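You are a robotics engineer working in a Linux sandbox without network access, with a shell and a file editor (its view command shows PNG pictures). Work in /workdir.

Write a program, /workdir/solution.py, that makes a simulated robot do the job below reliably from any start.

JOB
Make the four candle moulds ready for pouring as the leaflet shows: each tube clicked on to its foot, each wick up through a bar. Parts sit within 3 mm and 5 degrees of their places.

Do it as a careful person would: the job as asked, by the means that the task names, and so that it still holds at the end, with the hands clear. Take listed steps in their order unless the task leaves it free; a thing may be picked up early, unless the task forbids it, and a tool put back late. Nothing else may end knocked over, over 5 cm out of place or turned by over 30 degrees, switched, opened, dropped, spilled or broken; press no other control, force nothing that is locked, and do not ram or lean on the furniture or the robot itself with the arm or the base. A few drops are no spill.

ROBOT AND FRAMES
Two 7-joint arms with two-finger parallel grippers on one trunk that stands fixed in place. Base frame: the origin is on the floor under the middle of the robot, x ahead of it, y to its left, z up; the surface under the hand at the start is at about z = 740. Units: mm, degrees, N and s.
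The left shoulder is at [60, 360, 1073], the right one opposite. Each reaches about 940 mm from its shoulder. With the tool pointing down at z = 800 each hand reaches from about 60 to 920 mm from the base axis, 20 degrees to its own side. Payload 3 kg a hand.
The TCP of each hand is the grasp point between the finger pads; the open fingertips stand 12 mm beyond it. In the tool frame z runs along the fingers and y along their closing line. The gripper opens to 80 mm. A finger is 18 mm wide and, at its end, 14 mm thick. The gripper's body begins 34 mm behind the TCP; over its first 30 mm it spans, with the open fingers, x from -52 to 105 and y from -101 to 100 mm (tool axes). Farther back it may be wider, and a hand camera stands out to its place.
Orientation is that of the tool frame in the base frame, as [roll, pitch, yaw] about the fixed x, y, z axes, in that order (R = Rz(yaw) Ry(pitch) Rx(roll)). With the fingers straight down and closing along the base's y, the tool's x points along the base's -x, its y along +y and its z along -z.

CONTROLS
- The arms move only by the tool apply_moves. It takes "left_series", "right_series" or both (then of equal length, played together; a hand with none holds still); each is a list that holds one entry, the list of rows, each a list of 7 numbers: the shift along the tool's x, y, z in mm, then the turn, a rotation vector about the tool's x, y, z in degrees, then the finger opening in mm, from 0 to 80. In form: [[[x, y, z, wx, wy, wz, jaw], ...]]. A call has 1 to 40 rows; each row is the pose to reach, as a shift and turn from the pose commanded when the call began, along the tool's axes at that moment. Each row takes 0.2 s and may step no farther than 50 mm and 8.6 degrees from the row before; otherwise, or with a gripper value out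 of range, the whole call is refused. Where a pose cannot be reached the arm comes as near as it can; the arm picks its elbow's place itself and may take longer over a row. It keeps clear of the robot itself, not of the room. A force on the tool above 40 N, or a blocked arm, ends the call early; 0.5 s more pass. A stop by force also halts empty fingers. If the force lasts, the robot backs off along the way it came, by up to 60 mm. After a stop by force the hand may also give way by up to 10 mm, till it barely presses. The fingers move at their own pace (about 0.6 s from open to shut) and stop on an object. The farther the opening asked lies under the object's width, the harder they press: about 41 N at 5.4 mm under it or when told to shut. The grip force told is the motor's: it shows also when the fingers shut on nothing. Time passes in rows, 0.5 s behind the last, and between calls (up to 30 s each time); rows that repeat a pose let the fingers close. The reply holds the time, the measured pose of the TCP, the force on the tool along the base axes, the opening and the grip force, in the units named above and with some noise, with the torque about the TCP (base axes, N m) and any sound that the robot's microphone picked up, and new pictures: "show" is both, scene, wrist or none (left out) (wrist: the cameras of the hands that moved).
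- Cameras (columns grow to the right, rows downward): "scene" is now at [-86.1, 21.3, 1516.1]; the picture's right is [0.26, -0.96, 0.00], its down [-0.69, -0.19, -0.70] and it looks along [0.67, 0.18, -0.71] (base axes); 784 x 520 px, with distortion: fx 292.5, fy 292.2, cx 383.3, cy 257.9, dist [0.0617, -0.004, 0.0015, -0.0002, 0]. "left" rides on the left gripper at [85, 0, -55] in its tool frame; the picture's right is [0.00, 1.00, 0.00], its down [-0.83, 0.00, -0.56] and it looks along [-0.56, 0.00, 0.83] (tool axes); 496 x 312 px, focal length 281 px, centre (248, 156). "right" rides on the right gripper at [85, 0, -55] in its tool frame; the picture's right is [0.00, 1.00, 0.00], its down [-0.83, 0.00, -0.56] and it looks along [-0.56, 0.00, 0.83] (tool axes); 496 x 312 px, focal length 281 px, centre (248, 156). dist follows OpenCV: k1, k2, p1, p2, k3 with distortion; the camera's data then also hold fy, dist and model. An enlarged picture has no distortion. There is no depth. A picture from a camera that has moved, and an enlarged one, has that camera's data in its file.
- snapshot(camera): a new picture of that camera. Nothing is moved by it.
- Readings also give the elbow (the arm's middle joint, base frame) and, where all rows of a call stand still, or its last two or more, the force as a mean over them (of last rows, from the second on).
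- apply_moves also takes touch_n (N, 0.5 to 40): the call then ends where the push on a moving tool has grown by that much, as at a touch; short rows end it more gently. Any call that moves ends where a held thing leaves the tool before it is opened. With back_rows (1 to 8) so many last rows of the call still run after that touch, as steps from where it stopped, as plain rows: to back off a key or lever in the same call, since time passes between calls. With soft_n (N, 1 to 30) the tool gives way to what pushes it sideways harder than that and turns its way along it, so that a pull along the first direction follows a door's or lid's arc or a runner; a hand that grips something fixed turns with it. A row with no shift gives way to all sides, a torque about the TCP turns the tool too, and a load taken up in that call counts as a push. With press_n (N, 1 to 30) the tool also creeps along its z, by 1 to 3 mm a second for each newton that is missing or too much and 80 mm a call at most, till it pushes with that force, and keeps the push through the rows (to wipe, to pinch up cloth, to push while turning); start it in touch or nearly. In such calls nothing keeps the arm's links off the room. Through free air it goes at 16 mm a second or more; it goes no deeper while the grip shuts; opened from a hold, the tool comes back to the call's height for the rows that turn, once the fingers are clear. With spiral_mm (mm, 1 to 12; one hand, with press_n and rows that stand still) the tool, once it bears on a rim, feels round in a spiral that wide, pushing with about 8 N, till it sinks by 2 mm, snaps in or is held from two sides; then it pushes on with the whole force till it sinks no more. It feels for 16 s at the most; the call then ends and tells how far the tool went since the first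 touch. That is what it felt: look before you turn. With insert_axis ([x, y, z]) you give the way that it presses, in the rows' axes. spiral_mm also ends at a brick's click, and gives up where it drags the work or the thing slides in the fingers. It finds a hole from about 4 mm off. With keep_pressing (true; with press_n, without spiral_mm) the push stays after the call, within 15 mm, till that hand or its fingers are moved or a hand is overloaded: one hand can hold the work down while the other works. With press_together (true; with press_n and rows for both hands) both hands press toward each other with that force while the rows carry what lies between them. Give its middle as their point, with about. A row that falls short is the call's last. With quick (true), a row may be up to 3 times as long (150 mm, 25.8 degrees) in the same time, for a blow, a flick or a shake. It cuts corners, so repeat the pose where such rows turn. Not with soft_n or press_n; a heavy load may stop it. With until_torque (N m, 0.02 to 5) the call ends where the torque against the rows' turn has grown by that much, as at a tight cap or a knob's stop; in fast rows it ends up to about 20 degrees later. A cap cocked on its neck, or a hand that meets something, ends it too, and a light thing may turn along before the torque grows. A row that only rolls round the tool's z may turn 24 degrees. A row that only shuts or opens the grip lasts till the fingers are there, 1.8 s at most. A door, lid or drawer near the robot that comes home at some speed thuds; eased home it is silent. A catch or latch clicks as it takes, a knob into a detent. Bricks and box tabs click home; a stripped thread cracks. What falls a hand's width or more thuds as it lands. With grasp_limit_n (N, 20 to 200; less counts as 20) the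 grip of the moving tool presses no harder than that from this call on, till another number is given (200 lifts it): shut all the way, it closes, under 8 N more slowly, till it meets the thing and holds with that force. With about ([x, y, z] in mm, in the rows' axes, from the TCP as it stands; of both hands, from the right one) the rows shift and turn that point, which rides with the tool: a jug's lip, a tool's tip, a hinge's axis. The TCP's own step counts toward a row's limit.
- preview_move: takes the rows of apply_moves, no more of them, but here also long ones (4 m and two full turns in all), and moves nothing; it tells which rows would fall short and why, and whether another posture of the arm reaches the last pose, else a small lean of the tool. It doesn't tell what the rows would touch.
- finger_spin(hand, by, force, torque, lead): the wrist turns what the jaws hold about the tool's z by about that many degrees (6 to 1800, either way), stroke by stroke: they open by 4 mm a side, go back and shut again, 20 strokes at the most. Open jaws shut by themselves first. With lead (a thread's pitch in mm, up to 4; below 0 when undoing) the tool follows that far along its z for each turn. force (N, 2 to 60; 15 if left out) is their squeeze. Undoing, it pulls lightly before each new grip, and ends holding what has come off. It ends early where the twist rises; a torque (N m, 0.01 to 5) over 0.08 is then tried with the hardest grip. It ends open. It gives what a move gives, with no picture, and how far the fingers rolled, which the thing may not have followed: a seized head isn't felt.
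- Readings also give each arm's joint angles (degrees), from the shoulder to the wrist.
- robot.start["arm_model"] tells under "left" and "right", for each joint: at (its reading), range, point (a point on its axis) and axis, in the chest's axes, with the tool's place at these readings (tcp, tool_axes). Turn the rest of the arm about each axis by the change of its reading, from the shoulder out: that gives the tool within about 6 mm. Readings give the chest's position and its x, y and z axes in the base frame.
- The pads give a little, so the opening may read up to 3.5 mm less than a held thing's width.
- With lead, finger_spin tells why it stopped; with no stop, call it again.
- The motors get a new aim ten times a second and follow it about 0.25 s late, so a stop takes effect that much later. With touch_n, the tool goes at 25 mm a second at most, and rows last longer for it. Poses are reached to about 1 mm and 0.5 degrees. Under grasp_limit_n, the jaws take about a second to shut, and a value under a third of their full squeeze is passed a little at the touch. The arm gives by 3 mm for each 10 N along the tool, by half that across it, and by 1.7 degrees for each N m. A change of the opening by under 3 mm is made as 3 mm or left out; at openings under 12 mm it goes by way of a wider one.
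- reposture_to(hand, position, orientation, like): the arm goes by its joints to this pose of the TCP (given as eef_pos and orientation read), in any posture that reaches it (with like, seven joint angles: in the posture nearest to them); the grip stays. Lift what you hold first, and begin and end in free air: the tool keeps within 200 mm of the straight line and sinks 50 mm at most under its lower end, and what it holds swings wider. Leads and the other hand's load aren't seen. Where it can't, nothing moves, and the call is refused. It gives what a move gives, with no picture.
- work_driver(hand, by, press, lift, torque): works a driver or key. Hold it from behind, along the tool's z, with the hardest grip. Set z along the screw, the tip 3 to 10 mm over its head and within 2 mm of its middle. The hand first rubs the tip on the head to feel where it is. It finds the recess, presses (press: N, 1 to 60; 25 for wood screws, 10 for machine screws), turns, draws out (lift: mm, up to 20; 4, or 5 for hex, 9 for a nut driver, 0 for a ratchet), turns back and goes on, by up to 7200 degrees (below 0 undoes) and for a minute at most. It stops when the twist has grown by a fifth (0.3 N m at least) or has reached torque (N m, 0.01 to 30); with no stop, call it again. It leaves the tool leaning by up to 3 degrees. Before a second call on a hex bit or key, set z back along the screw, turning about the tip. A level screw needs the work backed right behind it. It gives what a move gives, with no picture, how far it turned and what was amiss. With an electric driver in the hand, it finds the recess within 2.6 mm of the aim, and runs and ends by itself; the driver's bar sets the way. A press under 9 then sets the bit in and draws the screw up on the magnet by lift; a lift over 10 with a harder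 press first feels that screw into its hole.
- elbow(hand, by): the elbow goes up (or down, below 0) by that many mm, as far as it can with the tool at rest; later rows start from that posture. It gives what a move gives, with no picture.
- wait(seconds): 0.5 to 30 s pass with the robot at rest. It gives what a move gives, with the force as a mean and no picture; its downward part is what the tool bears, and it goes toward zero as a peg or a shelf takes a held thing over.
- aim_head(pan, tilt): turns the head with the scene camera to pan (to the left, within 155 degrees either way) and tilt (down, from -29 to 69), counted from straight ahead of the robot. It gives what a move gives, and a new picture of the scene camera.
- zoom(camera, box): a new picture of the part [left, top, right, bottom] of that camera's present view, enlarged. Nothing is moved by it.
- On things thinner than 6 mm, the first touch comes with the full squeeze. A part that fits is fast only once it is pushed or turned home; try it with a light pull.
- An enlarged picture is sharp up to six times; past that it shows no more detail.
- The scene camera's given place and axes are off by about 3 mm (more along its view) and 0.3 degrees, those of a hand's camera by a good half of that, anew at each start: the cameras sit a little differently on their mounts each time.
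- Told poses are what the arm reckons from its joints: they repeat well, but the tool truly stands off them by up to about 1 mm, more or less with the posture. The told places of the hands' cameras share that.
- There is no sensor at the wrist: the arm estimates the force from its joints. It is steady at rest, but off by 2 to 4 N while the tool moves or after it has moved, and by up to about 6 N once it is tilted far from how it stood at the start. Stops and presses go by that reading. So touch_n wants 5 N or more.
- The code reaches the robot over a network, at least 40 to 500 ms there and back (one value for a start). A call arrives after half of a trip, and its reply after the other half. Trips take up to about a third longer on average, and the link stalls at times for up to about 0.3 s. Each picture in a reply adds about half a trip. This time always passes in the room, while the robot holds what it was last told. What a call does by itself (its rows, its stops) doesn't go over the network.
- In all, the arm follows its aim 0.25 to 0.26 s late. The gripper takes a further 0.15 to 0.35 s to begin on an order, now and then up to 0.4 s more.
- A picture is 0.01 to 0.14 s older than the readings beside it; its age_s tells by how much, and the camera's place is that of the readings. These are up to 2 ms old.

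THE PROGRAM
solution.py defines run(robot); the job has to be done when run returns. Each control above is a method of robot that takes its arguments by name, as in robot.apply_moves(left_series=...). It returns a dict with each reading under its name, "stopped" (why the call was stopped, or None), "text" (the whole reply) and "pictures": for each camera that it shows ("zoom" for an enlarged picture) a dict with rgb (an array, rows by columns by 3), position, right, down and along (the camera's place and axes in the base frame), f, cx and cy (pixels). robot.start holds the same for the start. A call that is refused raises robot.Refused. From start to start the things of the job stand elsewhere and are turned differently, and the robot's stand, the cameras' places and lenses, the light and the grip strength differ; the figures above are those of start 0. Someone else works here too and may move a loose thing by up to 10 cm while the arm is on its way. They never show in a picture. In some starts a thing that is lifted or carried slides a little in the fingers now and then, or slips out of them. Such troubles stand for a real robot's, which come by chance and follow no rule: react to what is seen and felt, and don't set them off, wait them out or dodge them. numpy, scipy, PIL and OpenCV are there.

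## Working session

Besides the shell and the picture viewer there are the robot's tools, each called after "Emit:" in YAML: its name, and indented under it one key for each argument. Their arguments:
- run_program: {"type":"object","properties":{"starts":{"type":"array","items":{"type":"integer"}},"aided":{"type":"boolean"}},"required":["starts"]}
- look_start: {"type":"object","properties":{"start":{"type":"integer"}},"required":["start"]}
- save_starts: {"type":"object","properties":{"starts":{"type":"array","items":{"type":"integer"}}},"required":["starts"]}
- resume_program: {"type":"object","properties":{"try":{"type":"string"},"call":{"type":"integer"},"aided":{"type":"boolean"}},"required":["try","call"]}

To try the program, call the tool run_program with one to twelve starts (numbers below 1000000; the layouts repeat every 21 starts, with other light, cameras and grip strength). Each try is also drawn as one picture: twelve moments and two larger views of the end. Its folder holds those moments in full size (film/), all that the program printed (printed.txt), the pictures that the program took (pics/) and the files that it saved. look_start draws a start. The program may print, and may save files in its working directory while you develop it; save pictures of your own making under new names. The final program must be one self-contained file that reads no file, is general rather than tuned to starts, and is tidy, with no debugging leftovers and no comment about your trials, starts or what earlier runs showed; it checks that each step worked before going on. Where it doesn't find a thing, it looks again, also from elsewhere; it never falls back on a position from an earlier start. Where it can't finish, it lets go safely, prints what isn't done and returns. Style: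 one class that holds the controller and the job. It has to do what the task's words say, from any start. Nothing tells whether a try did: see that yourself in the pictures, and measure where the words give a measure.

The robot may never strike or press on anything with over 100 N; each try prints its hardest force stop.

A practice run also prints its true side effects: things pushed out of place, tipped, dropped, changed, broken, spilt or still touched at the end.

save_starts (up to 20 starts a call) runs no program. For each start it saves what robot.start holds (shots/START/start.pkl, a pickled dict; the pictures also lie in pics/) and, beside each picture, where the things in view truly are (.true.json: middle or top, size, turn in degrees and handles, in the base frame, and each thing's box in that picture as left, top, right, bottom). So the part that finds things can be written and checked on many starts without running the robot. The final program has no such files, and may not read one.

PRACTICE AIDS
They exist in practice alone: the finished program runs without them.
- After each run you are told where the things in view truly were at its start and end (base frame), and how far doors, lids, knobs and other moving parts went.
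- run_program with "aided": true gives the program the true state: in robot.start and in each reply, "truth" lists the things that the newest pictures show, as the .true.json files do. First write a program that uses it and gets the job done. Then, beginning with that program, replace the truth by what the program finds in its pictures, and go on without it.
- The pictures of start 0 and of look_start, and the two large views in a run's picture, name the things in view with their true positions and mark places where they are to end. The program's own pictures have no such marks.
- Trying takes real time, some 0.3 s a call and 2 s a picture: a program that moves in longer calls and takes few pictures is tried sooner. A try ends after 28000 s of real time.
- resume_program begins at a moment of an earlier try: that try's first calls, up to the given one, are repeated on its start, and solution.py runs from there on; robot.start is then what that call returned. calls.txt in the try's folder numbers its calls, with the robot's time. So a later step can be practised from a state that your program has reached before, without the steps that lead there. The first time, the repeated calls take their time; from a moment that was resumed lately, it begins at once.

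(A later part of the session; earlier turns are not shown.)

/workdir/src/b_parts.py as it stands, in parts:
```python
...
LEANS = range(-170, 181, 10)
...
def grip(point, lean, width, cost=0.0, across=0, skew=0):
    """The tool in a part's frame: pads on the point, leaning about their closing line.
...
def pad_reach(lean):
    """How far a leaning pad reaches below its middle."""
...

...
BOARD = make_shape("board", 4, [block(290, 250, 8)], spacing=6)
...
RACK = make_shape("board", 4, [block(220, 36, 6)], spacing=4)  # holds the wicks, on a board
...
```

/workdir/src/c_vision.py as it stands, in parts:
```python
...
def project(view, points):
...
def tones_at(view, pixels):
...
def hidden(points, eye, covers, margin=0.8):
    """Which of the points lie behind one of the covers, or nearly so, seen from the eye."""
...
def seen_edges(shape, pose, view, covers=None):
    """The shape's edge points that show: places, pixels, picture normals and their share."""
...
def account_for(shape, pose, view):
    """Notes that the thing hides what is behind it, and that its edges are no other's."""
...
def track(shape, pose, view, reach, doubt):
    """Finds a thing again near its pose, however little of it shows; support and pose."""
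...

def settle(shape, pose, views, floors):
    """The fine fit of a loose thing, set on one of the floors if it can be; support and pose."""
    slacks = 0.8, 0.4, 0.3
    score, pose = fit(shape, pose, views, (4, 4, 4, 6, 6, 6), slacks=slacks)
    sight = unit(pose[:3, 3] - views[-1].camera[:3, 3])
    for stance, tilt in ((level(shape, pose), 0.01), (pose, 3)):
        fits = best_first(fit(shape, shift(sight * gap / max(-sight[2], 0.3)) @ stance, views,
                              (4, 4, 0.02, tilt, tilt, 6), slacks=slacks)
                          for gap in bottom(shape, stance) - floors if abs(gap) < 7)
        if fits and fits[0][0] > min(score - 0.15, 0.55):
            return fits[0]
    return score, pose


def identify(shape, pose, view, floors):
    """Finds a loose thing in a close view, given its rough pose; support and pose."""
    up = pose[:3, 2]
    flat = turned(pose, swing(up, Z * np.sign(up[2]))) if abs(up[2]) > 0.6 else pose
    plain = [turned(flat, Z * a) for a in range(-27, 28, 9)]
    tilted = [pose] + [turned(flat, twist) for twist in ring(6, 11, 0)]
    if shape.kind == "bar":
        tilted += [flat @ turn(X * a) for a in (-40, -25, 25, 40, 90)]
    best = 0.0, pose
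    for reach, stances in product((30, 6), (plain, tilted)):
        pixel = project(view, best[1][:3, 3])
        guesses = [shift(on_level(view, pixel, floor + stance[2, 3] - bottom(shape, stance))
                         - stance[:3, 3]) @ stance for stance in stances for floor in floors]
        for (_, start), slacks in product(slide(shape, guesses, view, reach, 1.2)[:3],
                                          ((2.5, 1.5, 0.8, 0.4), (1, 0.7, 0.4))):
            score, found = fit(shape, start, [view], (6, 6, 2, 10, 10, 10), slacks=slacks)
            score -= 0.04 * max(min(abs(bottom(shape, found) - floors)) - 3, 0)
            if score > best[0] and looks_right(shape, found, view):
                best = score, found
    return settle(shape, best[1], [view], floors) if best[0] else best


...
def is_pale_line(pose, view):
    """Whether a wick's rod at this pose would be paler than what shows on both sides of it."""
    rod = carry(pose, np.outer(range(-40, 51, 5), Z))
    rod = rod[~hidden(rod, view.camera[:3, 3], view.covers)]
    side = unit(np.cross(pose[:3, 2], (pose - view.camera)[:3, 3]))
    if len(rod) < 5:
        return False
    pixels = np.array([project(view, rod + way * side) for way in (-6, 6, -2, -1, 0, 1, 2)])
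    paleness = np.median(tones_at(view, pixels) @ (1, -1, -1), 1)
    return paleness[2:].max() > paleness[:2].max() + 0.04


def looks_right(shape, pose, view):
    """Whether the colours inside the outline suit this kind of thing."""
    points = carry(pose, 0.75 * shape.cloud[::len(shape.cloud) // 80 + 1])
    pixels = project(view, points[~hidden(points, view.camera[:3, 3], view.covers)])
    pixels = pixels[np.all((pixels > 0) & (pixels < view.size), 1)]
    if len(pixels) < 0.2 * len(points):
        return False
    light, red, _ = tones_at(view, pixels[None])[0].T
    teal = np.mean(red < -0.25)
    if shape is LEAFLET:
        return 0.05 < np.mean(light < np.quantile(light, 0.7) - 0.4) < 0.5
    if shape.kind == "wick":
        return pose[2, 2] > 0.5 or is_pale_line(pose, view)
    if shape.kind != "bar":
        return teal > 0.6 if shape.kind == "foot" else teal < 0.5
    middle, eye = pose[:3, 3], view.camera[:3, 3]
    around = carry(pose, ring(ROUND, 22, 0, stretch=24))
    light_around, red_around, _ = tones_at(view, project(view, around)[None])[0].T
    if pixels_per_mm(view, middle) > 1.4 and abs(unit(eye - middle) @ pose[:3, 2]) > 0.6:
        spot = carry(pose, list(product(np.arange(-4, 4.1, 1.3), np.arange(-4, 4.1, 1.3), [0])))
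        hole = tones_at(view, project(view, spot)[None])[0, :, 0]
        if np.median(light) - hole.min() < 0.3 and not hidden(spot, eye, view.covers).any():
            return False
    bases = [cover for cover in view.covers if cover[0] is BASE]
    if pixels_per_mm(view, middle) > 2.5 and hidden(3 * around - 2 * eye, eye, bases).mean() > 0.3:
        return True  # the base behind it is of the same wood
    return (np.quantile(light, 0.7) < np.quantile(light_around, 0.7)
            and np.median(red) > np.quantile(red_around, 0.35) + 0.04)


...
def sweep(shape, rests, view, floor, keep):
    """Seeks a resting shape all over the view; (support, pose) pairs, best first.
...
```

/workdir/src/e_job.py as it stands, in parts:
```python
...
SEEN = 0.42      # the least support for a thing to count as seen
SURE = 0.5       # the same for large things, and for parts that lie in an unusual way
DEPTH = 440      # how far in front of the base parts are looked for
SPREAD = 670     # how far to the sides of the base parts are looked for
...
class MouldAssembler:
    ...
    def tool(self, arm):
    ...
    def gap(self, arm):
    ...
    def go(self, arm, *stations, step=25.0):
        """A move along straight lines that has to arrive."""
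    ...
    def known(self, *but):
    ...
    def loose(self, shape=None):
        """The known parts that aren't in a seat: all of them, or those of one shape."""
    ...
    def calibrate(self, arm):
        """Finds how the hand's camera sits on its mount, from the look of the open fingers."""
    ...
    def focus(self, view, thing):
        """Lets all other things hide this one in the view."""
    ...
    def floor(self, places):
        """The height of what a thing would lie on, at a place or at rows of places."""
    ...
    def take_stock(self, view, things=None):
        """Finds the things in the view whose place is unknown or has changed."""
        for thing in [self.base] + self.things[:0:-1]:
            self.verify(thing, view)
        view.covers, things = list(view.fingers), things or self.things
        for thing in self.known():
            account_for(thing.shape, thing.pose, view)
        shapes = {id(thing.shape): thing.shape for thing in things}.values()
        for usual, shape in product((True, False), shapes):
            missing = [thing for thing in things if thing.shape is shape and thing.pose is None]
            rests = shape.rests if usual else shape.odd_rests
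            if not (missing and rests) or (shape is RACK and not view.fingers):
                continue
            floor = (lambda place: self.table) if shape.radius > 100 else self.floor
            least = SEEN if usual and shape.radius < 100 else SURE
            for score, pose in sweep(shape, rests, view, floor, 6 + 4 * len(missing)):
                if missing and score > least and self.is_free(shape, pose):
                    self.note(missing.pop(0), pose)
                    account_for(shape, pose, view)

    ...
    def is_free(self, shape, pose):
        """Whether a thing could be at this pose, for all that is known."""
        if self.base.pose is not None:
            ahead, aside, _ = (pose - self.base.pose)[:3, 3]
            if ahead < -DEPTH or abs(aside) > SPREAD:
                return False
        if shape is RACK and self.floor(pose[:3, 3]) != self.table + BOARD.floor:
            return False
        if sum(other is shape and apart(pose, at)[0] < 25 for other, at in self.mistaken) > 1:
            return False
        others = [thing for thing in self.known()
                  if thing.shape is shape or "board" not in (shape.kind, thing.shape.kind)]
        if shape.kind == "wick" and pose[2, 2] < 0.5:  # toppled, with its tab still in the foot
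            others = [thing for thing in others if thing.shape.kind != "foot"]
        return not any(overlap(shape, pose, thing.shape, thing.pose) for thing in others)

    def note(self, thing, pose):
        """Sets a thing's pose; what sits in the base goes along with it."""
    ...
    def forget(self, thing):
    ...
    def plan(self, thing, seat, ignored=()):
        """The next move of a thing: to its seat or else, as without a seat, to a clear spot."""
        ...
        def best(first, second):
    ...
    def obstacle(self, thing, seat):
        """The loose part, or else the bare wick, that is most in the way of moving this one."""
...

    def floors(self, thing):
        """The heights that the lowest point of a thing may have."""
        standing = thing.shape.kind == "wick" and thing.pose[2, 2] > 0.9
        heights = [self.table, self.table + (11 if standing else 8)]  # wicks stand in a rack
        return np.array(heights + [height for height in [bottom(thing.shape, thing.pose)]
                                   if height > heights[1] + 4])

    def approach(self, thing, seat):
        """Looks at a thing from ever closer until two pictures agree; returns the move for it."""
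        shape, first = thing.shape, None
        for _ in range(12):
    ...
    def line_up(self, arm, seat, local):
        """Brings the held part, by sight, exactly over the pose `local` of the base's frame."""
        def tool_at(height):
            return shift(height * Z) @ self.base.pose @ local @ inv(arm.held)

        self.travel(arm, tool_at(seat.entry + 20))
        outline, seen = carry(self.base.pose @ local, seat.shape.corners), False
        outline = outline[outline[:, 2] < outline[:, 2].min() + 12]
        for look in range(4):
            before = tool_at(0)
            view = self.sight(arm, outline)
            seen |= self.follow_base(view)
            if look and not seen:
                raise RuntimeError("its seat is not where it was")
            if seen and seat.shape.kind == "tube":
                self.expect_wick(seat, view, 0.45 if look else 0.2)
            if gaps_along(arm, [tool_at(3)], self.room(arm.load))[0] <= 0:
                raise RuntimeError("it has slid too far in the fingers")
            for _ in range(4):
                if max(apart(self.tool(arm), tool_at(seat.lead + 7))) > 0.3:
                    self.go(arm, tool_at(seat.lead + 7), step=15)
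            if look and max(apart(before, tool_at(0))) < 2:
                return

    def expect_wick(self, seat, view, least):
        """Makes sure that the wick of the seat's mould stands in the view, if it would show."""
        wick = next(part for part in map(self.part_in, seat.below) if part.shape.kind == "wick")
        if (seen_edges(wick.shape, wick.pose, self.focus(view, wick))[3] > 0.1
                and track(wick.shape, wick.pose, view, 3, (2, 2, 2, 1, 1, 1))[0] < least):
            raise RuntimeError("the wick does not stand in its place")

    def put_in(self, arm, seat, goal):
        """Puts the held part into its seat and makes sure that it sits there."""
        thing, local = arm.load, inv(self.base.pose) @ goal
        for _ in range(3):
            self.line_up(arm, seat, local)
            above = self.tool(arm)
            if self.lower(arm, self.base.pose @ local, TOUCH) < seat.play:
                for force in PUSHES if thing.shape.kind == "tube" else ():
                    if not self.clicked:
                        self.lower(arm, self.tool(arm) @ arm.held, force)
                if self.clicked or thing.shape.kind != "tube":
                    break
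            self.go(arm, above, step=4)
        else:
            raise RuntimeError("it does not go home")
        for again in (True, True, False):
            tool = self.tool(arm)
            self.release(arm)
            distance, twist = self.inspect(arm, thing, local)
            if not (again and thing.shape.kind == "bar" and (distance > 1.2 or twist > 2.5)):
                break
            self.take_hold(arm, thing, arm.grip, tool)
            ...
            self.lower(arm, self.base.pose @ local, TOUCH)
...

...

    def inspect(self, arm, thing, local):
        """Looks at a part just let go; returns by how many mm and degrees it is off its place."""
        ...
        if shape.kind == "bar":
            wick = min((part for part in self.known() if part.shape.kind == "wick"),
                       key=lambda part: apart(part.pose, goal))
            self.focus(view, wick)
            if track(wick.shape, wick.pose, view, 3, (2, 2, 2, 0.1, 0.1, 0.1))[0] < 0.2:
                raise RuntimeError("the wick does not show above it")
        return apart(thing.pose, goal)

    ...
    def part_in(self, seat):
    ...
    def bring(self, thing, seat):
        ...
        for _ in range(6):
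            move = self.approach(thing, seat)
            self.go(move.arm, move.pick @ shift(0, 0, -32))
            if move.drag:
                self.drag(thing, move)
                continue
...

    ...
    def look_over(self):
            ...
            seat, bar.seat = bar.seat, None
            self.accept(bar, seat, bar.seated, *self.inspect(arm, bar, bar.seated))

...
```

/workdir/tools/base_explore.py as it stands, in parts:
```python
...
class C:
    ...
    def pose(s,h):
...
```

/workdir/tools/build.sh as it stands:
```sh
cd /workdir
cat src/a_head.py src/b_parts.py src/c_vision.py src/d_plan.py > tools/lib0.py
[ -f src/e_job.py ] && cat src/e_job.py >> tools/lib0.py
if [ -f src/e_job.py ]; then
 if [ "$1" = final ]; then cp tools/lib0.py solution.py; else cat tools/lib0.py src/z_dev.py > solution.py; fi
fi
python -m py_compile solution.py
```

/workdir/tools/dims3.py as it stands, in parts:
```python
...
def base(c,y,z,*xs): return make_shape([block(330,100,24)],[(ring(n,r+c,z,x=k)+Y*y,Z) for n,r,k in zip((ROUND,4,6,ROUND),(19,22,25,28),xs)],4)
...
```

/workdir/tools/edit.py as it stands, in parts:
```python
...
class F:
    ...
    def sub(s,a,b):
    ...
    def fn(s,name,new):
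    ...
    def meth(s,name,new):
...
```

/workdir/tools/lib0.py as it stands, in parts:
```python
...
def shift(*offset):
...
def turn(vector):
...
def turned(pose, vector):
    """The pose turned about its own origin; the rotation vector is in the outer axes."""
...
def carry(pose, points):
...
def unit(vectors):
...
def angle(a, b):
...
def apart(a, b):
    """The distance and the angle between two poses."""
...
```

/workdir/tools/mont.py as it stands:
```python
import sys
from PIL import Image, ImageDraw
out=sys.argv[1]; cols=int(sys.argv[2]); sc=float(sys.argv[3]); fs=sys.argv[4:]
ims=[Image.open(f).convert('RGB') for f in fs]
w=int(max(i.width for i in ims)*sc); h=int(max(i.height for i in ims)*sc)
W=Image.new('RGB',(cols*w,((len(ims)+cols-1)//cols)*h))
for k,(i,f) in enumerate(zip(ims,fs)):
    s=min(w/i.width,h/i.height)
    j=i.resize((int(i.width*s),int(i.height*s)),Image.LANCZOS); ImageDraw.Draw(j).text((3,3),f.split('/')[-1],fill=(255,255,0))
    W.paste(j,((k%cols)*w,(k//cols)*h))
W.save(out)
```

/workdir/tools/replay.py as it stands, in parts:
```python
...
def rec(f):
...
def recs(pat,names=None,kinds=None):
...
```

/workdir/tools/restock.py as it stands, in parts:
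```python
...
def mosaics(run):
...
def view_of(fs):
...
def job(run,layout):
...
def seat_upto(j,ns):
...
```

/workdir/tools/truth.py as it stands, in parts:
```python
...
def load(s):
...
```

```bash
cd /workdir && cat > /tmp/e.py <<'EOF'
import sys; sys.path.insert(0,'tools')
from edit import F
with F('e_job') as f:
    f.meth('expect_wick','''    def expect_wick(self, seat, view, least):
        """Makes sure that the wick under a seat stands there, unless a held tube hides it."""
        wick = self.part_in(seat.below[1])
        share = seen_edges(wick.shape, wick.pose, self.focus(view, wick))[3]
        if ((share > 0.1 or seat.shape.kind == "bar")
                and track(wick.shape, wick.pose, view, 3, (2, 2, 2, 0.5, 0.5, 0.5))[0] < least):
            raise RuntimeError("the wick does not show in its place")
''')
    f.sub('''            wick = min((part for part in self.known() if part.shape.kind == "wick"),
                       key=lambda part: apart(part.pose, goal))
            self.focus(view, wick)
            if track(wick.shape, wick.pose, view, 3, (2, 2, 2, 0.1, 0.1, 0.1))[0] < 0.2:
                raise RuntimeError("the wick does not show above it")
''','''            self.expect_wick(seat, view, 0.2)
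''')
    f.sub('def inspect(self, arm, thing, local):','def inspect(self, arm, thing, seat, local):')
    f.sub('self.inspect(arm, thing, local)','self.inspect(arm, thing, seat, local)')
    f.sub('self.inspect(arm, bar, bar.seated)','self.inspect(arm, bar, seat, bar.seated)')
    f.sub('''            move = self.approach(thing, seat)
''','''            move = self.approach(thing, seat)
            if seat and not all(map(self.part_in, seat.below)):
                raise RuntimeError("a part that belongs under it has left its place")
''')
EOF
python /tmp/e.py; bash tools/build.sh; cat > /tmp/t.py <<'EOF'
import sys; sys.path.insert(0,'tools')
from restock import *
import time
np.set_printoptions(precision=1,suppress=True)
run='025_start145'
ms=list(mosaics(run))
for k,(fs,pos) in enumerate(ms):
    if k not in (3,4,5,6,9,10,12,13): continue
    j=job(run,19); seat_upto(j,[0,1,2,3,4,5,7,8,9])
    w=j.loose(j.seats[4].shape)[0]; j.forget(w)
    v=view_of(fs)
    for t in j.known(): account_for(t.shape,t.pose,v)
    t0=time.time()
    r=sweep(w.shape,w.shape.odd_rests,v,j.floor,10)
    print(k,pos[:2].round(),' | '.join('%.2f %s t%.0f%s'%(s,p[:3,3].round().astype(int),angle(p[:3,2],Z),'' if j.is_free(w.shape,p) else 'X') for s,p in r[:2]),'%.1fs'%(time.time()-t0))
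for r in recs('02*',['identify'],['wick']):
    if r.res[1][2,2]<.5: print(r.id,'%.2f'%r.res[0],r.res[1][:3,3],is_pale_line(r.res[1],r.views[0]))
EOF
python /tmp/t.py
```

```text
3 [718. 224.] 0.50 [765 186 768] t116 | 0.42 [767 185 777] t111 3.5s
4 [715. 181.] 0.45 [766 186 768] t115 | 0.37 [767 184 777] t112 3.6s
5 [ 820. -219.] 0.24 [ 834 -241  751] t97 2.0s
6 [820. 180.] 0.39 [766 184 768] t115 | 0.37 [766 184 768] t111 3.8s
9 [520. 182.] 0.32 [413 -16 762] t114 | 0.25 [412 -19 752] t105 2.8s
10 [520. 582.] 0.20 [542 793 761] t115 | 0.20 [579 681 762] t113 2.1s
12 [821. 179.] 0.40 [766 184 768] t116 | 0.39 [765 185 768] t113 3.7s
13 [820. 581.]  2.1s
020s19#081  0.47 [936.4 162.7 753.3] False
020s19#084  0.51 [835.9 329.2 746.1] False
020s19#087  0.52 [835.5 343.7 753. ] False
020s19#090  0.56 [823.7 338.9 759.9] False
020s19#091  0.47 [831.1 345.1 747.5] False
020s19#094  0.53 [835.1 344.9 750.6] False
020s19#097  0.48 [835.2 344.6 751. ] False
020s19#100  0.52 [828.9 342.2 752.7] False
020s19#105  0.51 [835.4 344.7 750.7] False
020s19#108  0.54 [825.8 340.  760.7] False
020s19#111  0.57 [825.5 335.7 755.9] False
020s19#112  0.52 [835.4 344.3 753.4] False
020s19#138  0.29 [912.3 357.2 749.9] False
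020s19#140  0.29 [663.  424.2 759.4] False
020s19#145  0.52 [743.9 145.9 777.2] True
020s19#150  0.51 [741.4 147.1 775.5] True
020s19#151  0.67 [736.7 145.9 784.3] True
020s19#154  0.49 [748.4 150.5 764.5] True
020s19#158  0.66 [748.9 146.2 770.2] True
020s19#164  0.56 [749.  147.3 773.9] True
020s19#167  0.22 [747.5 143.2 772.2] True
020s19#169  0.48 [888.4  83.4 755.4] False
020s19#173  0.43 [1014.7   91.   748.9] False
020s19#177  0.52 [897.3  86.4 756.8] False
020s19#181  0.49 [938.1 161.2 747.4] False
020s19#184  0.75 [749.2 144.8 772.8] True
020s19#187  0.60 [749.1 146.  769.9] True
020s19#188  0.74 [749.1 145.2 767.7] True
020s19#191  0.73 [749.1 145.  773. ] True
020s19#194  0.59 [748.8 145.9 770.1] True
020s19#195  0.74 [749.2 145.6 767.1] True
020s19#198  0.63 [748.7 147.6 758.8] False
020s19#201  0.64 [748.9 147.5 758.6] False
020s19#204  0.64 [748.9 147.6 759.5] False
020s19#207  0.66 [748.6 147.5 759.4] False
020s19#210  0.64 [748.9 147.7 759.4] False
020s19#213  0.63 [748.4 147.6 758.7] False
022s24#089  0.54 [707.6 361.7 749.9] True
022s24#092  0.50 [521.3 381.1 758.2] False
022s24#095  0.55 [524.5 400.3 776.6] False
022s24#096  0.56 [527.3 432.5 780.7] False
022s24#099  0.50 [530.3 453.7 790.8] False
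022s24#100  0.47 [528.7 441.1 787.4] False
022s24#103  0.52 [529.6 450.  783.8] False
022s24#104  0.38 [529.6 451.4 787.7] False
022s24#115  0.58 [588.8 349.6 749.7] True
022s24#118  0.57 [541.1 372.1 749.4] True
022s24#123  0.45 [539.3 379.9 747.5] True
022s24#130  0.50 [541.4 371.4 749.4] True
022s24#135  0.52 [540.2 373.8 747.2] True
022s24#138  0.52 [541.5 370.8 747.1] True
022s24#141  0.52 [539.9 373.5 747.3] True
022s24#144  0.54 [541.2 370.7 747.3] True
022s40#182  0.32 [720.7 212.9 770. ] True
022s40#190  0.45 [710.1 191.  771.2] True
022s40#193  0.41 [710.9 189.8 769.4] True
```

```bash
cd /workdir && cat > /tmp/t.py <<'EOF'
import sys; sys.path.insert(0,'tools')
from restock import *
np.set_printoptions(precision=2,suppress=True)
def prof(pose,view):
    rod = carry(pose, np.outer(range(-40, 51, 5), Z))
    rod = rod[~hidden(rod, view.camera[:3, 3], view.covers)]
    side = unit(np.cross(pose[:3, 2], (pose - view.camera)[:3, 3]))
    pixels = np.array([project(view, rod + way * side) for way in (-6, 6, -2, -1, 0, 1, 2)])
    t=np.median(tones_at(view, pixels),1)*(1,-1,-1); m=t[2:][t[2:].sum(1).argmax()]
    return m-t[:2].max(0)
F=['020_start19/o/198','020_start19/o/184','022_start24/o/089','022_start24/o/115','022_start24/o/118','022_start40/o/190']
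for f in F:
    r=rec('/workdir/runs/'+f+'.pkl'); print(r.id,prof(r.res[1],r.views[0]))
print('standing on board',np.array([prof(r.res[1],r.views[0]) for k,r in enumerate(recs('025*',['identify'],['wick'])) if k%3==0]).T)
run='025_start145'; ms=list(mosaics(run))
for k in (5,9,10):
    j=job(run,19); seat_upto(j,[0,1,2,3,4,5,7,8,9]); w=j.loose(j.seats[4].shape)[0]; j.forget(w); v=view_of(ms[k][0])
    for t in j.known(): account_for(t.shape,t.pose,v)
    print([prof(p,v) for s,p in sweep(w.shape,w.shape.odd_rests,v,j.floor,10)[:2]])
os.system('python tools/mont.py /tmp/m.png 3 0.35 '+' '.join('runs/'+f+'.jpg' for f in F))
EOF
python /tmp/t.py
```

```text
020s19#198  [0.82 0.33 0.14]
020s19#184  [0.73 0.31 0.14]
022s24#089  [0.2  0.09 0.09]
022s24#115  [0.18 0.08 0.09]
022s24#118  [0.22 0.07 0.1 ]
022s40#190  [1.29 0.33 0.19]
standing on board [[ 0.12  0.02 -0.02 -0.    0.04  0.   -0.02  0.01  0.09  0.    0.07]
 [ 0.03  0.01  0.01  0.01  0.01 -0.    0.    0.01  0.02 -0.01  0.  ]
 [ 0.05  0.02  0.02  0.    0.03  0.01  0.    0.    0.04 -0.01  0.12]]
[array([0.05, 0.02, 0.02])]
[array([0.05, 0.02, 0.01]), array([0.07, 0.02, 0.01])]
[array([-0.4 , -0.01, -0.  ]), array([0.01, 0.01, 0.01])]
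```

View /tmp/m.png

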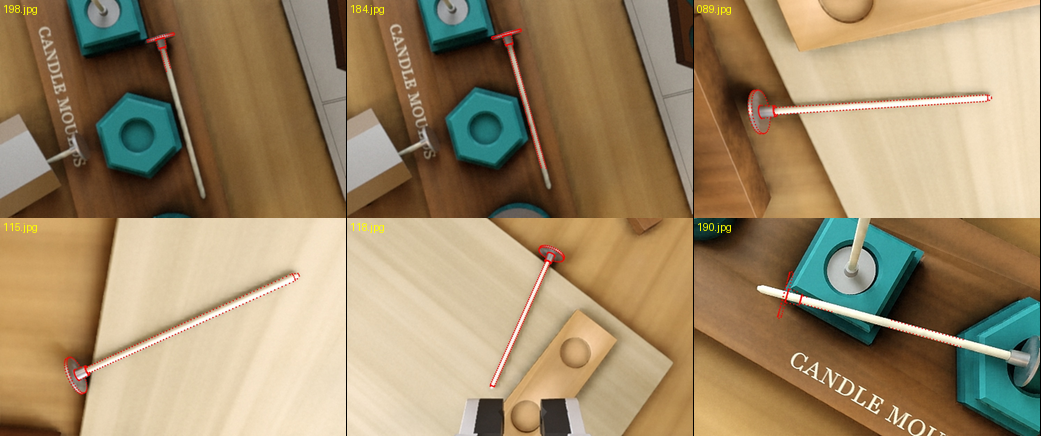

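```bash
cd /workdir && cat > /tmp/e.py <<'EOF'
import sys; sys.path.insert(0,'tools')
from edit import F
with F('c_vision') as f:
    f.sub('paleness[:2].max() + 0.04','paleness[:2].max() + 0.15')
    f.sub('''        tilted += [flat @ turn(X * a) for a in (-40, -25, 25, 40, 90)]
''','''        tilted += [flat @ turn(X * a) for a in (-40, -25, 25, 40, 90)]
    if shape.kind == "wick" and up[2] < 0.5:
        tilted.append(turned(pose, Z * 180))
''')
with F('e_job') as f:
    f.sub('''            least = SEEN if usual and shape.radius < 100 else SURE
''','''            least = SEEN if usual and shape.radius < 100 else SURE
            if shape.kind == "wick" and not usual:
                least = GLIMPSED
''')
    f.sub('''DEPTH = 440 ''','''GLIMPSED = 0.33  # the same for a lying wick, which its colour gives away
DEPTH = 440 ''')
    f.meth('floors','''    def floors(self, thing):
        """The heights that the lowest point of a thing may have."""
        standing = thing.shape.kind == "wick" and thing.pose[2, 2] > 0.9
        heights = [self.table, self.table + (RACK if standing else BOARD).floor]
        cloud = carry(thing.pose, thing.shape.cloud)
        for height in [*np.unique(self.floor(cloud)), cloud[:, 2].min()]:
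            if height > heights[1] and min(abs(height - heights)) > 4:
                heights.append(height)
        return np.array(heights)
''')
EOF
python /tmp/e.py; cat >> src/z_dev.py <<'EOF'
def restore(j,run,ns):
    r=j.robot; r.start['pictures']={a.name:r.snapshot(camera=a.name)['pictures'][a.name] for a in j.arms}
    for a in j.arms:
        a.opening=j.gap(a)
        if j.tool(a)[2,3]<1000: j.go(a,shift(80*Z)@j.tool(a))
        r.start['pictures'][a.name]=r.snapshot(camera=a.name)['pictures'][a.name]; j.calibrate(a)
    for t,p in zip(j.things,pickle.load(open(f'/workdir/runs/{run}/things.pkl','rb'))): t.pose=p
    for n in ns:
        seat=j.seats[n]; t=j.loose(seat.shape)[0]; t.seat=seat; seat.tries=1; j.note(t,j.base.pose@seat.pose)
EOF
cat > src/exp.py <<'EOF'
def experiment(j):
    restore(j,'025_start145',range(10)); j.first_survey=lambda:None
    for s in j.seats[11:]: s.tries=99
    j.run()
EOF
bash tools/build.sh
```

```text
(no output)
```

Emit:
resume_program:
  try: "025_start145"
  call: 303
  aided: true

```text
start 145: the program ran to its end; ended at 689 s after 212 calls; force stops 0; side effects: none; picture: runs/030_start145/film.png
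truly, at the start (base frame, mm): mould base middle [715.0, 180.0, 752.0], turned -90.0 degrees; slim mould foot middle [688.0, 553.0, 761.0], turned -175.0 degrees; tabbed wick middle [617.0, 567.0, 806.0], turned -78.0 degrees; wick bar middle [852.0, -240.0, 753.0], turned -37.0 degrees; square mould foot middle [545.0, 661.0, 753.0], turned 29.0 degrees; tabbed wick middle [629.0, 512.0, 806.0], turned -78.0 degrees; wick bar middle [880.0, -181.0, 751.0], turned -50.0 degrees; hexagon mould foot middle [718.0, 486.0, 761.0], turned 106.0 degrees; tabbed wick middle [640.0, 457.0, 806.0], turned -78.0 degrees; wick bar middle [559.0, 85.0, 745.0], turned 107.0 degrees; wide mould foot middle [798.0, 621.0, 761.0], turned -163.0 degrees; tabbed wick middle [652.0, 402.0, 806.0], turned -78.0 degrees; wick bar middle [608.0, 145.0, 745.0], turned 92.0 degrees; slim mould tube middle [660.0, -315.0, 788.0], turned 136.0 degrees; square mould tube middle [779.0, -72.0, 789.0], turned -29.0 degrees; hexagon mould tube middle [715.0, -94.0, 784.0], turned -78.0 degrees
truly, at the end (base frame, mm): mould base middle [715.0, 180.0, 752.0], turned -90.0 degrees; slim mould foot middle [720.0, 303.0, 769.0], turned 156.0 degrees; tabbed wick middle [720.0, 303.0, 833.0], turned -92.0 degrees; wick bar middle [852.0, -240.0, 753.0], turned -37.0 degrees; square mould foot middle [720.0, 224.0, 769.0], turned 0.0 degrees; tabbed wick middle [754.0, 175.0, 772.0], turned -152.0 degrees; wick bar middle [880.0, -181.0, 751.0], turned -50.0 degrees; hexagon mould foot middle [720.0, 142.0, 769.0], turned 150.0 degrees; tabbed wick middle [719.0, 141.0, 833.0], turned -99.0 degrees; wick bar middle [559.0, 85.0, 745.0], turned 107.0 degrees; wide mould foot middle [720.0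, 57.0, 769.0], turned 141.0 degrees; tabbed wick middle [720.0, 56.0, 833.0], turned -110.0 degrees; wick bar middle [608.0, 145.0, 745.0], turned 92.0 degrees; slim mould tube middle [660.0, -315.0, 788.0], turned 136.0 degrees; square mould tube middle [439.0, -1.0, 781.0], turned -135.0 degrees; hexagon mould tube middle [720.0, 142.0, 810.0], turned -150.0 degrees
```

```bash
cd /workdir && tools/lg 145 | grep -vE 'track group|settle|REFUSED' | cut -c1-150 | head -50
```

```text
 c5 l 2 at [749.3 -54.5 1001.5] d[-0.4 -0.4 -0.1] r[0 0 0] F [0.2 0.2 1.5] gap 80.0 
 c9 r 2 at [380.1 -599.4 1049.8] d[0.1 0 -0.4] r[0 0 0] F [-0.5 -0.3 0.5] gap 80.0 
== tube of the square mould t454 call 11 cpu1
 plan left cost3.1 direct w42 pick [778 -71 832 -30 -1 5] place [720 226 857 -30 9 -110] 0.5s
 identify tube 0.77 [778.9 -71.4 789] tilt0.0 yaw-28.7 d[-0.4 -0.1 -0.1] r[0 0 -0.4] E[-0.1 0.6 0] yaw-29 tilt0 #001
 plan left cost3.1 direct w42 pick [778 -71 832 -30 -1 4] place [720 226 857 -30 9 -110] 0.5s
 fit tube 0.79 [779.2 -71.9 789] tilt0.0 yaw-28.7 d[0.1 -0.2 0] r[0 0 0] E[0.2 0.1 0] yaw-29 tilt0 #003
 c17 l 12 T12} at [778.8 -71.1 831.6] d[0.9 0.1 0] r[0 0.1 -0.2] F [0.3 -0.2 0.2] gap 54.0 
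 c18 l 2 at [778.8 -70.9 831.7] d[0 0.2 0.1] r[0.1 -0.3 0] F [0.0 0.0 0.2] gap 41.8 
 in_hand tube 0.83 [720.3 225.5 948.5] tilt0.8 yaw-89.9 d[0.2 -0.4 0.2] r[-0.1 0.8 -0.1] E[0.3 0.5 -0.5] yaw-90 tilt0 #004
 track wick 0.35 [718.8 225 832.9] tilt0.2 yaw-89.9 d[-1.1 0 0] r[0 -0.2 0] E[-1.2 -78 -0.1] yaw-92 tilt0 #006
 in_hand tube 0.86 [720 224.7 831.5] tilt0.3 yaw-90.0 d[-0.1 0 -0.1] r[0 -0.2 0] E[0 0.7 -0.5] yaw-90 tilt1 #007
 c31 l 19 T7} at [721.3 225.2 868.2] d[0.7 -0.7 19] r[-0.2 0 0.2] F [-0.1 -1.6 -2.2] gap 41.8 part z825.4 TOUCH 
 height 11.1
 in_hand tube 0.86 [719.9 224.3 948.6] tilt0.8 yaw-90.1 d[-0.1 0.1 -0.2] r[0 -0.4 0.1] E[-0.1 1.3 -0.4] yaw-90 tilt1 #009
 track wick 0.24 [718.8 224.6 832.9] tilt0.3 yaw-90.0 d[-1.2 0 0] r[0 -0.3 0] E[-1.2 -78.4 -0.1] yaw-92 tilt0 #011
 in_hand tube 0.87 [719.6 224.7 831.6] tilt0.3 yaw-90.0 d[0.1 -0.2 -0.1] r[-0.1 0 -0.1] E[-0.4 0.7 -0.4] yaw-90 tilt1 #012
 c46 l 19 T7} at [720.4 225.2 868.2] d[-0.3 -0.3 19.2] r[-0.1 0 -0.2] F [0.9 0.1 -0.5] gap 41.8 part z825.6 TOUCH 
 height 11.3
 in_hand tube 0.80 [720.2 224.3 948.2] tilt0.4 yaw-90.2 d[0.2 0.2 0] r[0.1 -0.2 0.1] E[0.2 1.3 0.2] yaw-90 tilt1 #014
 track wick 0.22 [718.7 224.8 832.9] tilt0.2 yaw-90.0 d[-1.1 0 0] r[0 -0.2 0] E[-1.3 -78.2 -0.1] yaw-92 tilt0 #016
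 in_hand tube 0.87 [719.7 225.2 831.6] tilt0.3 yaw-89.8 d[0.1 -0.1 -0.1] r[0 0.1 0] E[-0.3 1.2 -0.4] yaw-90 tilt0 #017
 c61 l 19 T7} at [720.8 224.7 867.9] d[0.3 -0.7 18.9] r[-0.3 0.1 0.1] F [2.1 0.1 0.6] gap 41.8 part z825.2 TOUCH 
 height 11.0
!!! c11 tube of the square mould: it does not go home
 at c62 None []
 in_hand tube 0.89 [439.6 0.6 808.2] tilt0.1 yaw-134.9 d[0 -0.1 0.1] r[0 0 -0.1] E[1.6 0.6 -0.8] yaw-135 tilt0 #019
 c68 l 13 T7} at [441.2 0.2 823.6] d[0.4 0 4.7] r[0.2 -0.1 0.1] F [0.6 0.1 1.5] gap 41.8 part z780.8 TOUCH 
 height -3.2
 c69 l 2 at [441.2 0.3 823.5] d[0 0.1 -0.1] r[-0.5 -0.1 0.1] F [0.9 0.0 1.7] gap 48.8 
 stock c82 #020 wick[757 174 777]t105s44(E6)
 stock c88 #021 wick[755 177 763]t105(E9)
== wick of the square mould t552 call 88 cpu9
 plan NONE [755.3 176.6 762.9] tilt104.6 yaw35.8
 identify wick 0.56 [755.8 175 761.8] tilt103.4 yaw36.4 d[0.5 -1.6 -1.1] r[-0.9 -0.8 0.6] E[1.8 0 -10.2] yaw-152 tilt108 #022
 plan NONE [755.8 175 761.8] tilt103.4 yaw36.4
 plan NONE [755.8 175 761.8] tilt103.4 yaw36.4
 plan NONE [755.8 175 761.8] tilt103.4 yaw36.4
!!! c88 wick of the square mould: no grip reaches it
 at c91 None []
 stock c100 #023 
 stock c106 #024 
== wick of the square mould t572 call 106 cpu12
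 plan NONE [755.8 175 761.8] tilt103.4 yaw36.4
 identify wick 0.51 [756 175.1 761.4] tilt102.9 yaw36.4 d[0.2 0.1 -0.5] r[-0.4 -0.3 0] E[2 0.1 -10.6] yaw-152 tilt108 #025
 plan NONE [756 175.1 761.4] tilt102.9 yaw36.4
 plan NONE [756 175.1 761.4] tilt102.9 yaw36.4
 plan NONE [756 175.1 761.4] tilt102.9 yaw36.4
!!! c106 wick of the square mould: no grip reaches it
 at c109 None []
```

```bash
cd /workdir && grep -n "^LEANS\|^FAR_LEANS\|^SLIDES" src/*.py; cat > tools/topple.py <<'EOF'
import sys; sys.path.insert(0,'/workdir/tools')
from restock import *
import time
def toppled(j,w,seat,a,off):
    c=(j.base.pose@seat.pose)[:3,3]; d=turn(Z*a)[:3,0]; best=None
    for t in range(80,120,2):
        R=turn(Z*a)@turn(Y*t); p=shift(c*(1,1,0)+off*d+55*R[:3,2]*(1,1,0))@R
        cl=carry(p,w.shape.cloud); z=max(j.floor(cl)-cl[:,2]); e=z-20*R[2,2]
        if best is None or e<best[0]: best=e,shift(z*Z)@p
    return best[1]
if __name__=='__main__':
  run,lay=sys.argv[1],int(sys.argv[2]); t0=time.time()
  for i,k in ((0,0),(1,0),(1,1),(2,2),(3,3)):
    out=[]
    for a in range(0,360,30):
        j=job(run,lay); seat_upto(j,range(8+k)); seat=j.seats[4+i]; w=j.part_in(seat); w.seat=None
        w.pose=toppled(j,w,seat,a+7,12)
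        if min([KDTree(carry(t.pose,t.shape.cloud)).query(carry(w.pose,w.shape.cloud))[0].min() for t in j.known() if t.shape.kind=='tube'])<3: out.append('.'); continue
        m=j.plan(w,seat)
        if m: out.append('D' if m.seat else 'r')
        else:
            try: out.append(j.obstacle(w,seat).shape.kind[0])
            except RuntimeError: out.append('#')
    print(i,k,''.join(out),end=' | ')
  print('%.0fs'%(time.time()-t0))
EOF
python tools/topple.py 025_start145 19 & python tools/topple.py 025_start141 15; wait
```

```text
src/b_parts.py:11:SLIDES = {"foot": 5, "wick": 20, "tube": 15, "bar": 5}  # how far a part may sink in the fingers
src/b_parts.py:12:LEANS = range(-170, 181, 10)
src/b_parts.py:13:FAR_LEANS = range(-50, -20, 5)  # for things at the end of the reach
0 0 ww#rrDDrrrrt | 1 0 wwrrwrDDrrww | 1 1 #wrrwrD##.## | 2 2 rwrrrr###.## | 3 3 rrDDDrr#..## | 118s
0 0 rwrrDDDrrrrr | 1 0 rwrrwDDDrrww | 1 1 rwrrwDD##.## | 2 2 rwrrrrD##.## | 3 3 rrDDDrr#..## | 128s
```

```bash
cd /workdir && cat > /tmp/e.py <<'EOF'
import sys; sys.path.insert(0,'tools')
from edit import F
with F('b_parts') as f:
    f.sub('''                    for a in LEANS if 50 <= abs(a) <= 130]
''','''                    for a in LEANS if 50 <= abs(a) <= 130]
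    shape.grips += [grip(((pad_reach(a) - 5.3) * np.sign(a), 0, z), a, 3.2, 3)
                    for z in (-38, 15, 44) for a in LEANS if 40 <= abs(a) <= 160 and a % 20 == 0]
''')
EOF
python /tmp/e.py; bash tools/build.sh; python tools/topple.py 025_start145 19 & python tools/topple.py 025_start141 15; wait
```

```text
0 0 rwrrrDDrrrrt | 1 0 rrrrwrrDrrwr | 1 1 rrrrwrr#r.## | 2 2 rrrDrrr#w.r# | 3 3 rrDDDDD#..rr | 337s
0 0 rrrrDDDrrrrr | 1 0 rrrrwDDDrrwr | 1 1 rrrrwDD#r.#r | 2 2 rwrDrDD#w.rr | 3 3 rDDDDDD#..rr | 347s
```

```bash
cd /workdir && cat > /tmp/e.py <<'EOF'
import sys; sys.path.insert(0,'tools')
from edit import F
with F('c_vision') as f:
    f.sub('''    sight = unit(pose[:3, 3] - views[-1].camera[:3, 3])
''','''    if is_fallen_wick(shape, pose):  # it may lie across anything
        return score, pose
    sight = unit(pose[:3, 3] - views[-1].camera[:3, 3])
''')
    f.sub('''def settle(shape, pose, views, floors):''','''def is_fallen_wick(shape, pose):
    return shape.kind == "wick" and pose[2, 2] < 0.5


def settle(shape, pose, views, floors):''')
    f.sub('''    if shape.kind == "wick" and up[2] < 0.5:
''','''    if is_fallen_wick(shape, pose):
''')
    f.sub('''    if shape.kind == "wick":
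        return pose[2, 2] > 0.5 or is_pale_line(pose, view)
    if shape.kind != "bar":
        return teal > 0.6 if shape.kind == "foot" else teal < 0.5
''','''    if is_fallen_wick(shape, pose):
        return is_pale_line(pose, view) and not any(
            inside(carry(pose, shape.cloud), *cover, -5).any() for cover in view.covers)
    if shape.kind != "bar":
        return teal > 0.6 if shape.kind == "foot" else teal < 0.5 or shape.kind == "wick"
''')
    f.fn('overlap','''def inside(points, shape, pose, margin):
    """Which of the points lie in a thing that is grown by the margin."""
    local = carry(inv(pose), points)
    return np.any([(local @ h[:, :3].T < h[:, 3] + margin).all(1) for h in shape.hulls], 0)


def overlap(first, second):
    """Whether two things, each a shape and its pose, would lie well inside each other."""
    return any(inside(carry(pose, 0.8 * shape.cloud[::len(shape.cloud) // 200 + 1]),
                      *other, 2).mean() > 0.2
               for (shape, pose), other in ((first, second), (second, first)))
''')
with F('e_job') as f:
    f.sub('''        if shape.kind == "wick" and pose[2, 2] < 0.5:  # toppled, with its tab still in the foot
            others = [thing for thing in others if thing.shape.kind != "foot"]
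        return not any(overlap(shape, pose, thing.shape, thing.pose) for thing in others)
''','''        if is_fallen_wick(shape, pose):  # its tab may still be in the foot
            others = [thing for thing in others if thing.shape.kind != "foot"]
        return not any(overlap((shape, pose), (thing.shape, thing.pose)) for thing in others)
''')
    f.meth('expect_wick','''    def wick_support(self, seat, view):
        """How well the view bears out the wick under a seat, and what share of it would show."""
        wick = self.part_in(seat.below[1])
        score = track(wick.shape, wick.pose, self.focus(view, wick), 3, (2, 2, 2, 0.5, 0.5, 0.5))[0]
        return score, seen_edges(wick.shape, wick.pose, view)[3]
''')
    f.sub('''            self.expect_wick(seat, view, 0.2)
''','''            raise RuntimeError("the wick does not show above it")
''')
    f.sub('''        if shape.kind == "bar":
            raise''','''        if shape.kind == "bar" and self.wick_support(seat, view)[0] < 0.2:
            raise''')
    f.sub('''            if seen and seat.shape.kind == "tube":
                self.expect_wick(seat, view, 0.45 if look else 0.2)
''','''            if seat.shape.kind == "tube":
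                wick.append(self.wick_support(seat, view))
                if look and max((score for score, share in wick if share > 0.1), default=1) < SEEN:
                    raise RuntimeError("its wick does not stand in the foot")
''')
    f.sub('''        outline, seen = carry(self.base.pose @ local, seat.shape.corners), False
''','''        outline, seen, wick = carry(self.base.pose @ local, seat.shape.corners), False, []
''')
EOF
python /tmp/e.py; bash tools/build.sh
```

```text
(no output)
```

Emit:
resume_program:
  try: "025_start145"
  call: 303
  aided: true

```text
start 145: the program ran to its end; ended at 640 s after 167 calls; force stops 0; side effects: none; picture: runs/031_start145/film.png
truly, at the start (base frame, mm): mould base middle [715.0, 180.0, 752.0], turned -90.0 degrees; slim mould foot middle [688.0, 553.0, 761.0], turned -175.0 degrees; tabbed wick middle [617.0, 567.0, 806.0], turned -78.0 degrees; wick bar middle [852.0, -240.0, 753.0], turned -37.0 degrees; square mould foot middle [545.0, 661.0, 753.0], turned 29.0 degrees; tabbed wick middle [629.0, 512.0, 806.0], turned -78.0 degrees; wick bar middle [880.0, -181.0, 751.0], turned -50.0 degrees; hexagon mould foot middle [718.0, 486.0, 761.0], turned 106.0 degrees; tabbed wick middle [640.0, 457.0, 806.0], turned -78.0 degrees; wick bar middle [559.0, 85.0, 745.0], turned 107.0 degrees; wide mould foot middle [798.0, 621.0, 761.0], turned -163.0 degrees; tabbed wick middle [652.0, 402.0, 806.0], turned -78.0 degrees; wick bar middle [608.0, 145.0, 745.0], turned 92.0 degrees; slim mould tube middle [660.0, -315.0, 788.0], turned 136.0 degrees; square mould tube middle [779.0, -72.0, 789.0], turned -29.0 degrees; hexagon mould tube middle [715.0, -94.0, 784.0], turned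 -78.0 degrees
truly, at the end (base frame, mm): mould base middle [715.0, 180.0, 752.0], turned -90.0 degrees; slim mould foot middle [720.0, 303.0, 769.0], turned 156.0 degrees; tabbed wick middle [720.0, 303.0, 833.0], turned -92.0 degrees; wick bar middle [852.0, -240.0, 753.0], turned -37.0 degrees; square mould foot middle [720.0, 224.0, 769.0], turned 0.0 degrees; tabbed wick middle [750.0, 171.0, 774.0], turned -159.0 degrees; wick bar middle [880.0, -181.0, 751.0], turned -50.0 degrees; hexagon mould foot middle [720.0, 142.0, 769.0], turned 150.0 degrees; tabbed wick middle [719.0, 141.0, 833.0], turned -99.0 degrees; wick bar middle [559.0, 85.0, 745.0], turned 107.0 degrees; wide mould foot middle [720.0, 57.0, 769.0], turned 141.0 degrees; tabbed wick middle [720.0, 56.0, 833.0], turned -110.0 degrees; wick bar middle [608.0, 145.0, 745.0], turned 92.0 degrees; slim mould tube middle [660.0, -315.0, 788.0], turned 136.0 degrees; square mould tube middle [438.0, -2.0, 781.0], turned -135.0 degrees; hexagon mould tube middle [720.0, 142.0, 810.0], turned -150.0 degrees
```

```bash
cd /workdir && tools/lg 145 | grep -vE 'track group|REFUSED| tube 0' | sed 's/ d\[[^]]*\] r\[[^]]*\]//' | cut -c1-130 | head -50
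```

```text
 c5 l 2 at [749.3 -54.5 1001.5] F [0.4 0.0 1.6] gap 80.0 
 c9 r 2 at [380.1 -599.5 1049.8] F [0.1 0.0 0.4] gap 80.0 
== tube of the square mould t454 call 11 cpu1
 plan left cost3.1 direct w42 pick [778 -71 832 -30 -1 5] place [720 226 857 -30 9 -110] 0.5s
 plan left cost3.1 direct w42 pick [778 -71 832 -30 -1 4] place [720 226 857 -30 9 -110] 0.5s
 c17 l 13 T12} at [778.2 -70.9 831.7] F [1.2 -0.2 0.7] gap 54.0 
 c18 l 2 at [778.3 -71.4 831.7] F [0.6 -0.8 0.9] gap 41.8 
 track wick 0.29 [718.1 224.9 832.9] tilt0.4 yaw-89.9 E[-1.9 -78.1 -0.1] yaw-92 tilt0 #006
 track wick 0.00 [720.3 224.7 832.7] tilt0.0 yaw-90.0 E[0.3 -78.3 -0.3] yaw-92 tilt0 #009
!!! c11 tube of the square mould: its wick does not stand in the foot
 at c28 None []
 c34 l 13 T7} at [440.8 0.4 824] F [1.5 0.5 0.1] gap 41.8 part z781.1 TOUCH 
 height -2.9
 c35 l 2 at [440.8 0.5 824] F [1.6 0.5 0.4] gap 48.8 
 stock c48 #011 wick[750 173 775]t109s45
 stock c53 #012 wick[751 174 766]t107(E9)
== wick of the square mould t508 call 53 cpu8
 plan NONE [750.7 174.3 765.7] tilt107.4 yaw31.1
 identify wick 0.62 [749.7 174.2 764.6] tilt106.4 yaw30.8 E[-0.3 3.2 -9.4] yaw-159 tilt105 #013
 plan NONE [749.7 174.2 764.6] tilt106.4 yaw30.8
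 plan NONE [749.7 174.2 764.6] tilt106.4 yaw30.8
 plan NONE [749.7 174.2 764.6] tilt106.4 yaw30.8
!!! c53 wick of the square mould: no grip reaches it
 at c55 None []
 stock c64 #014 
 stock c69 #015 
== wick of the square mould t526 call 69 cpu14
 plan NONE [749.7 174.2 764.6] tilt106.4 yaw30.8
 identify wick 0.64 [750.1 173.5 765] tilt103.7 yaw30.6 E[0.1 2.5 -9] yaw-159 tilt105 #016
 plan NONE [750.1 173.5 765] tilt103.7 yaw30.6
 plan NONE [750.1 173.5 765] tilt103.7 yaw30.6
 plan NONE [750.1 173.5 765] tilt103.7 yaw30.6
!!! c69 wick of the square mould: no grip reaches it
 at c71 None []
 stock c80 #017 
 stock c85 #018 
== wick of the square mould t544 call 85 cpu21
 plan NONE [750.1 173.5 765] tilt103.7 yaw30.6
 identify wick 0.68 [750.1 173.6 766.1] tilt105.0 yaw30.7 E[0.1 2.6 -7.9] yaw-159 tilt105 #019
 plan NONE [750.1 173.6 766.1] tilt105.0 yaw30.7
 plan NONE [750.1 173.6 766.1] tilt105.0 yaw30.7
 plan NONE [750.1 173.6 766.1] tilt105.0 yaw30.7
!!! c85 wick of the square mould: no grip reaches it
 at c87 None []
 stock c96 #020 
 stock c101 #021 wick[751 173 767]t103(E7)
== wick of the square mould t561 call 101 cpu28
 plan NONE [751.1 172.7 767.5] tilt102.6 yaw30.5
 identify wick 0.70 [750.4 172.9 770.2] tilt103.7 yaw30.7 E[0.4 1.9 -3.8] yaw-159 tilt105 #022
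 plan NONE [750.4 172.9 770.2] tilt103.7 yaw30.7
```

```bash
cd /workdir && cat > /tmp/e.py <<'EOF'
import sys; sys.path.insert(0,'tools')
from edit import F
with F('c_vision') as f:
    f.sub('''        return is_pale_line(pose, view) and not any(
            inside(carry(pose, shape.cloud), *cover, -5).any() for cover in view.covers)
''','''        return is_pale_line(pose, view)
''')
    f.fn('inside','')
    f.fn('overlap','''def overlap(first, second):
    """Whether two things, each a shape and its pose, would lie well inside each other."""
    for (shape, pose), (other, at) in ((first, second), (second, first)):
        points = carry(inv(at) @ pose, 0.8 * shape.cloud[::len(shape.cloud) // 200 + 1])
        inside = np.any([(points @ h[:, :3].T < h[:, 3] + 2).all(1) for h in other.hulls], 0)
        if inside.mean() > 0.2:
            return True
    return False
''')
with F('e_job') as f:
    f.meth('floors','''    def floors(self, thing):
        """The heights that the lowest point of a thing may have."""
        cloud = carry(thing.pose, thing.shape.cloud)
        under, lowest = self.floor(cloud), cloud[:, 2].min()
        if is_fallen_wick(thing.shape, thing.pose):
            return np.array([lowest + max(under - cloud[:, 2])])
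        heights = [self.table, self.table + (RACK if thing.shape.kind == "wick" else BOARD).floor]
        for height in [*np.unique(under), lowest]:
            if height > heights[1] and min(abs(height - heights)) > 4:
                heights.append(height)
        return np.array(heights)
''')
with F('b_parts') as f:
    f.sub('''    shape.grips += [grip(((pad_reach(a) - 5.3) * np.sign(a), 0, z), a, 3.2, 3)
                    for z in (-38, 15, 44) for a in LEANS if 40 <= abs(a) <= 160 and a % 20 == 0]
''','''    shape.grips += [grip(((pad_reach(a) - 5.3) * np.sign(a), 0, z), a, width, cost)
                    for z, width, cost in ((15, 3.2, 3), (44, 3.2, 4), (-54, 20.2, 6))
                    for a in LEANS if 40 <= abs(a) <= 140 and a % 20 == 0]
''')
EOF
python /tmp/e.py; bash tools/build.sh;  sed -i 's/for i,k in .*/for i,k in ((1,1),(2,2),(3,3)):/; s/for a in range(0,360,30)/for a in range(180,360,20)/' tools/topple.py; python tools/topple.py 025_start145 19
```

```text
1 1 Drrrw.r#r | 2 2 DDrr..r#r | 3 3 DDr...r#r | 114s
```

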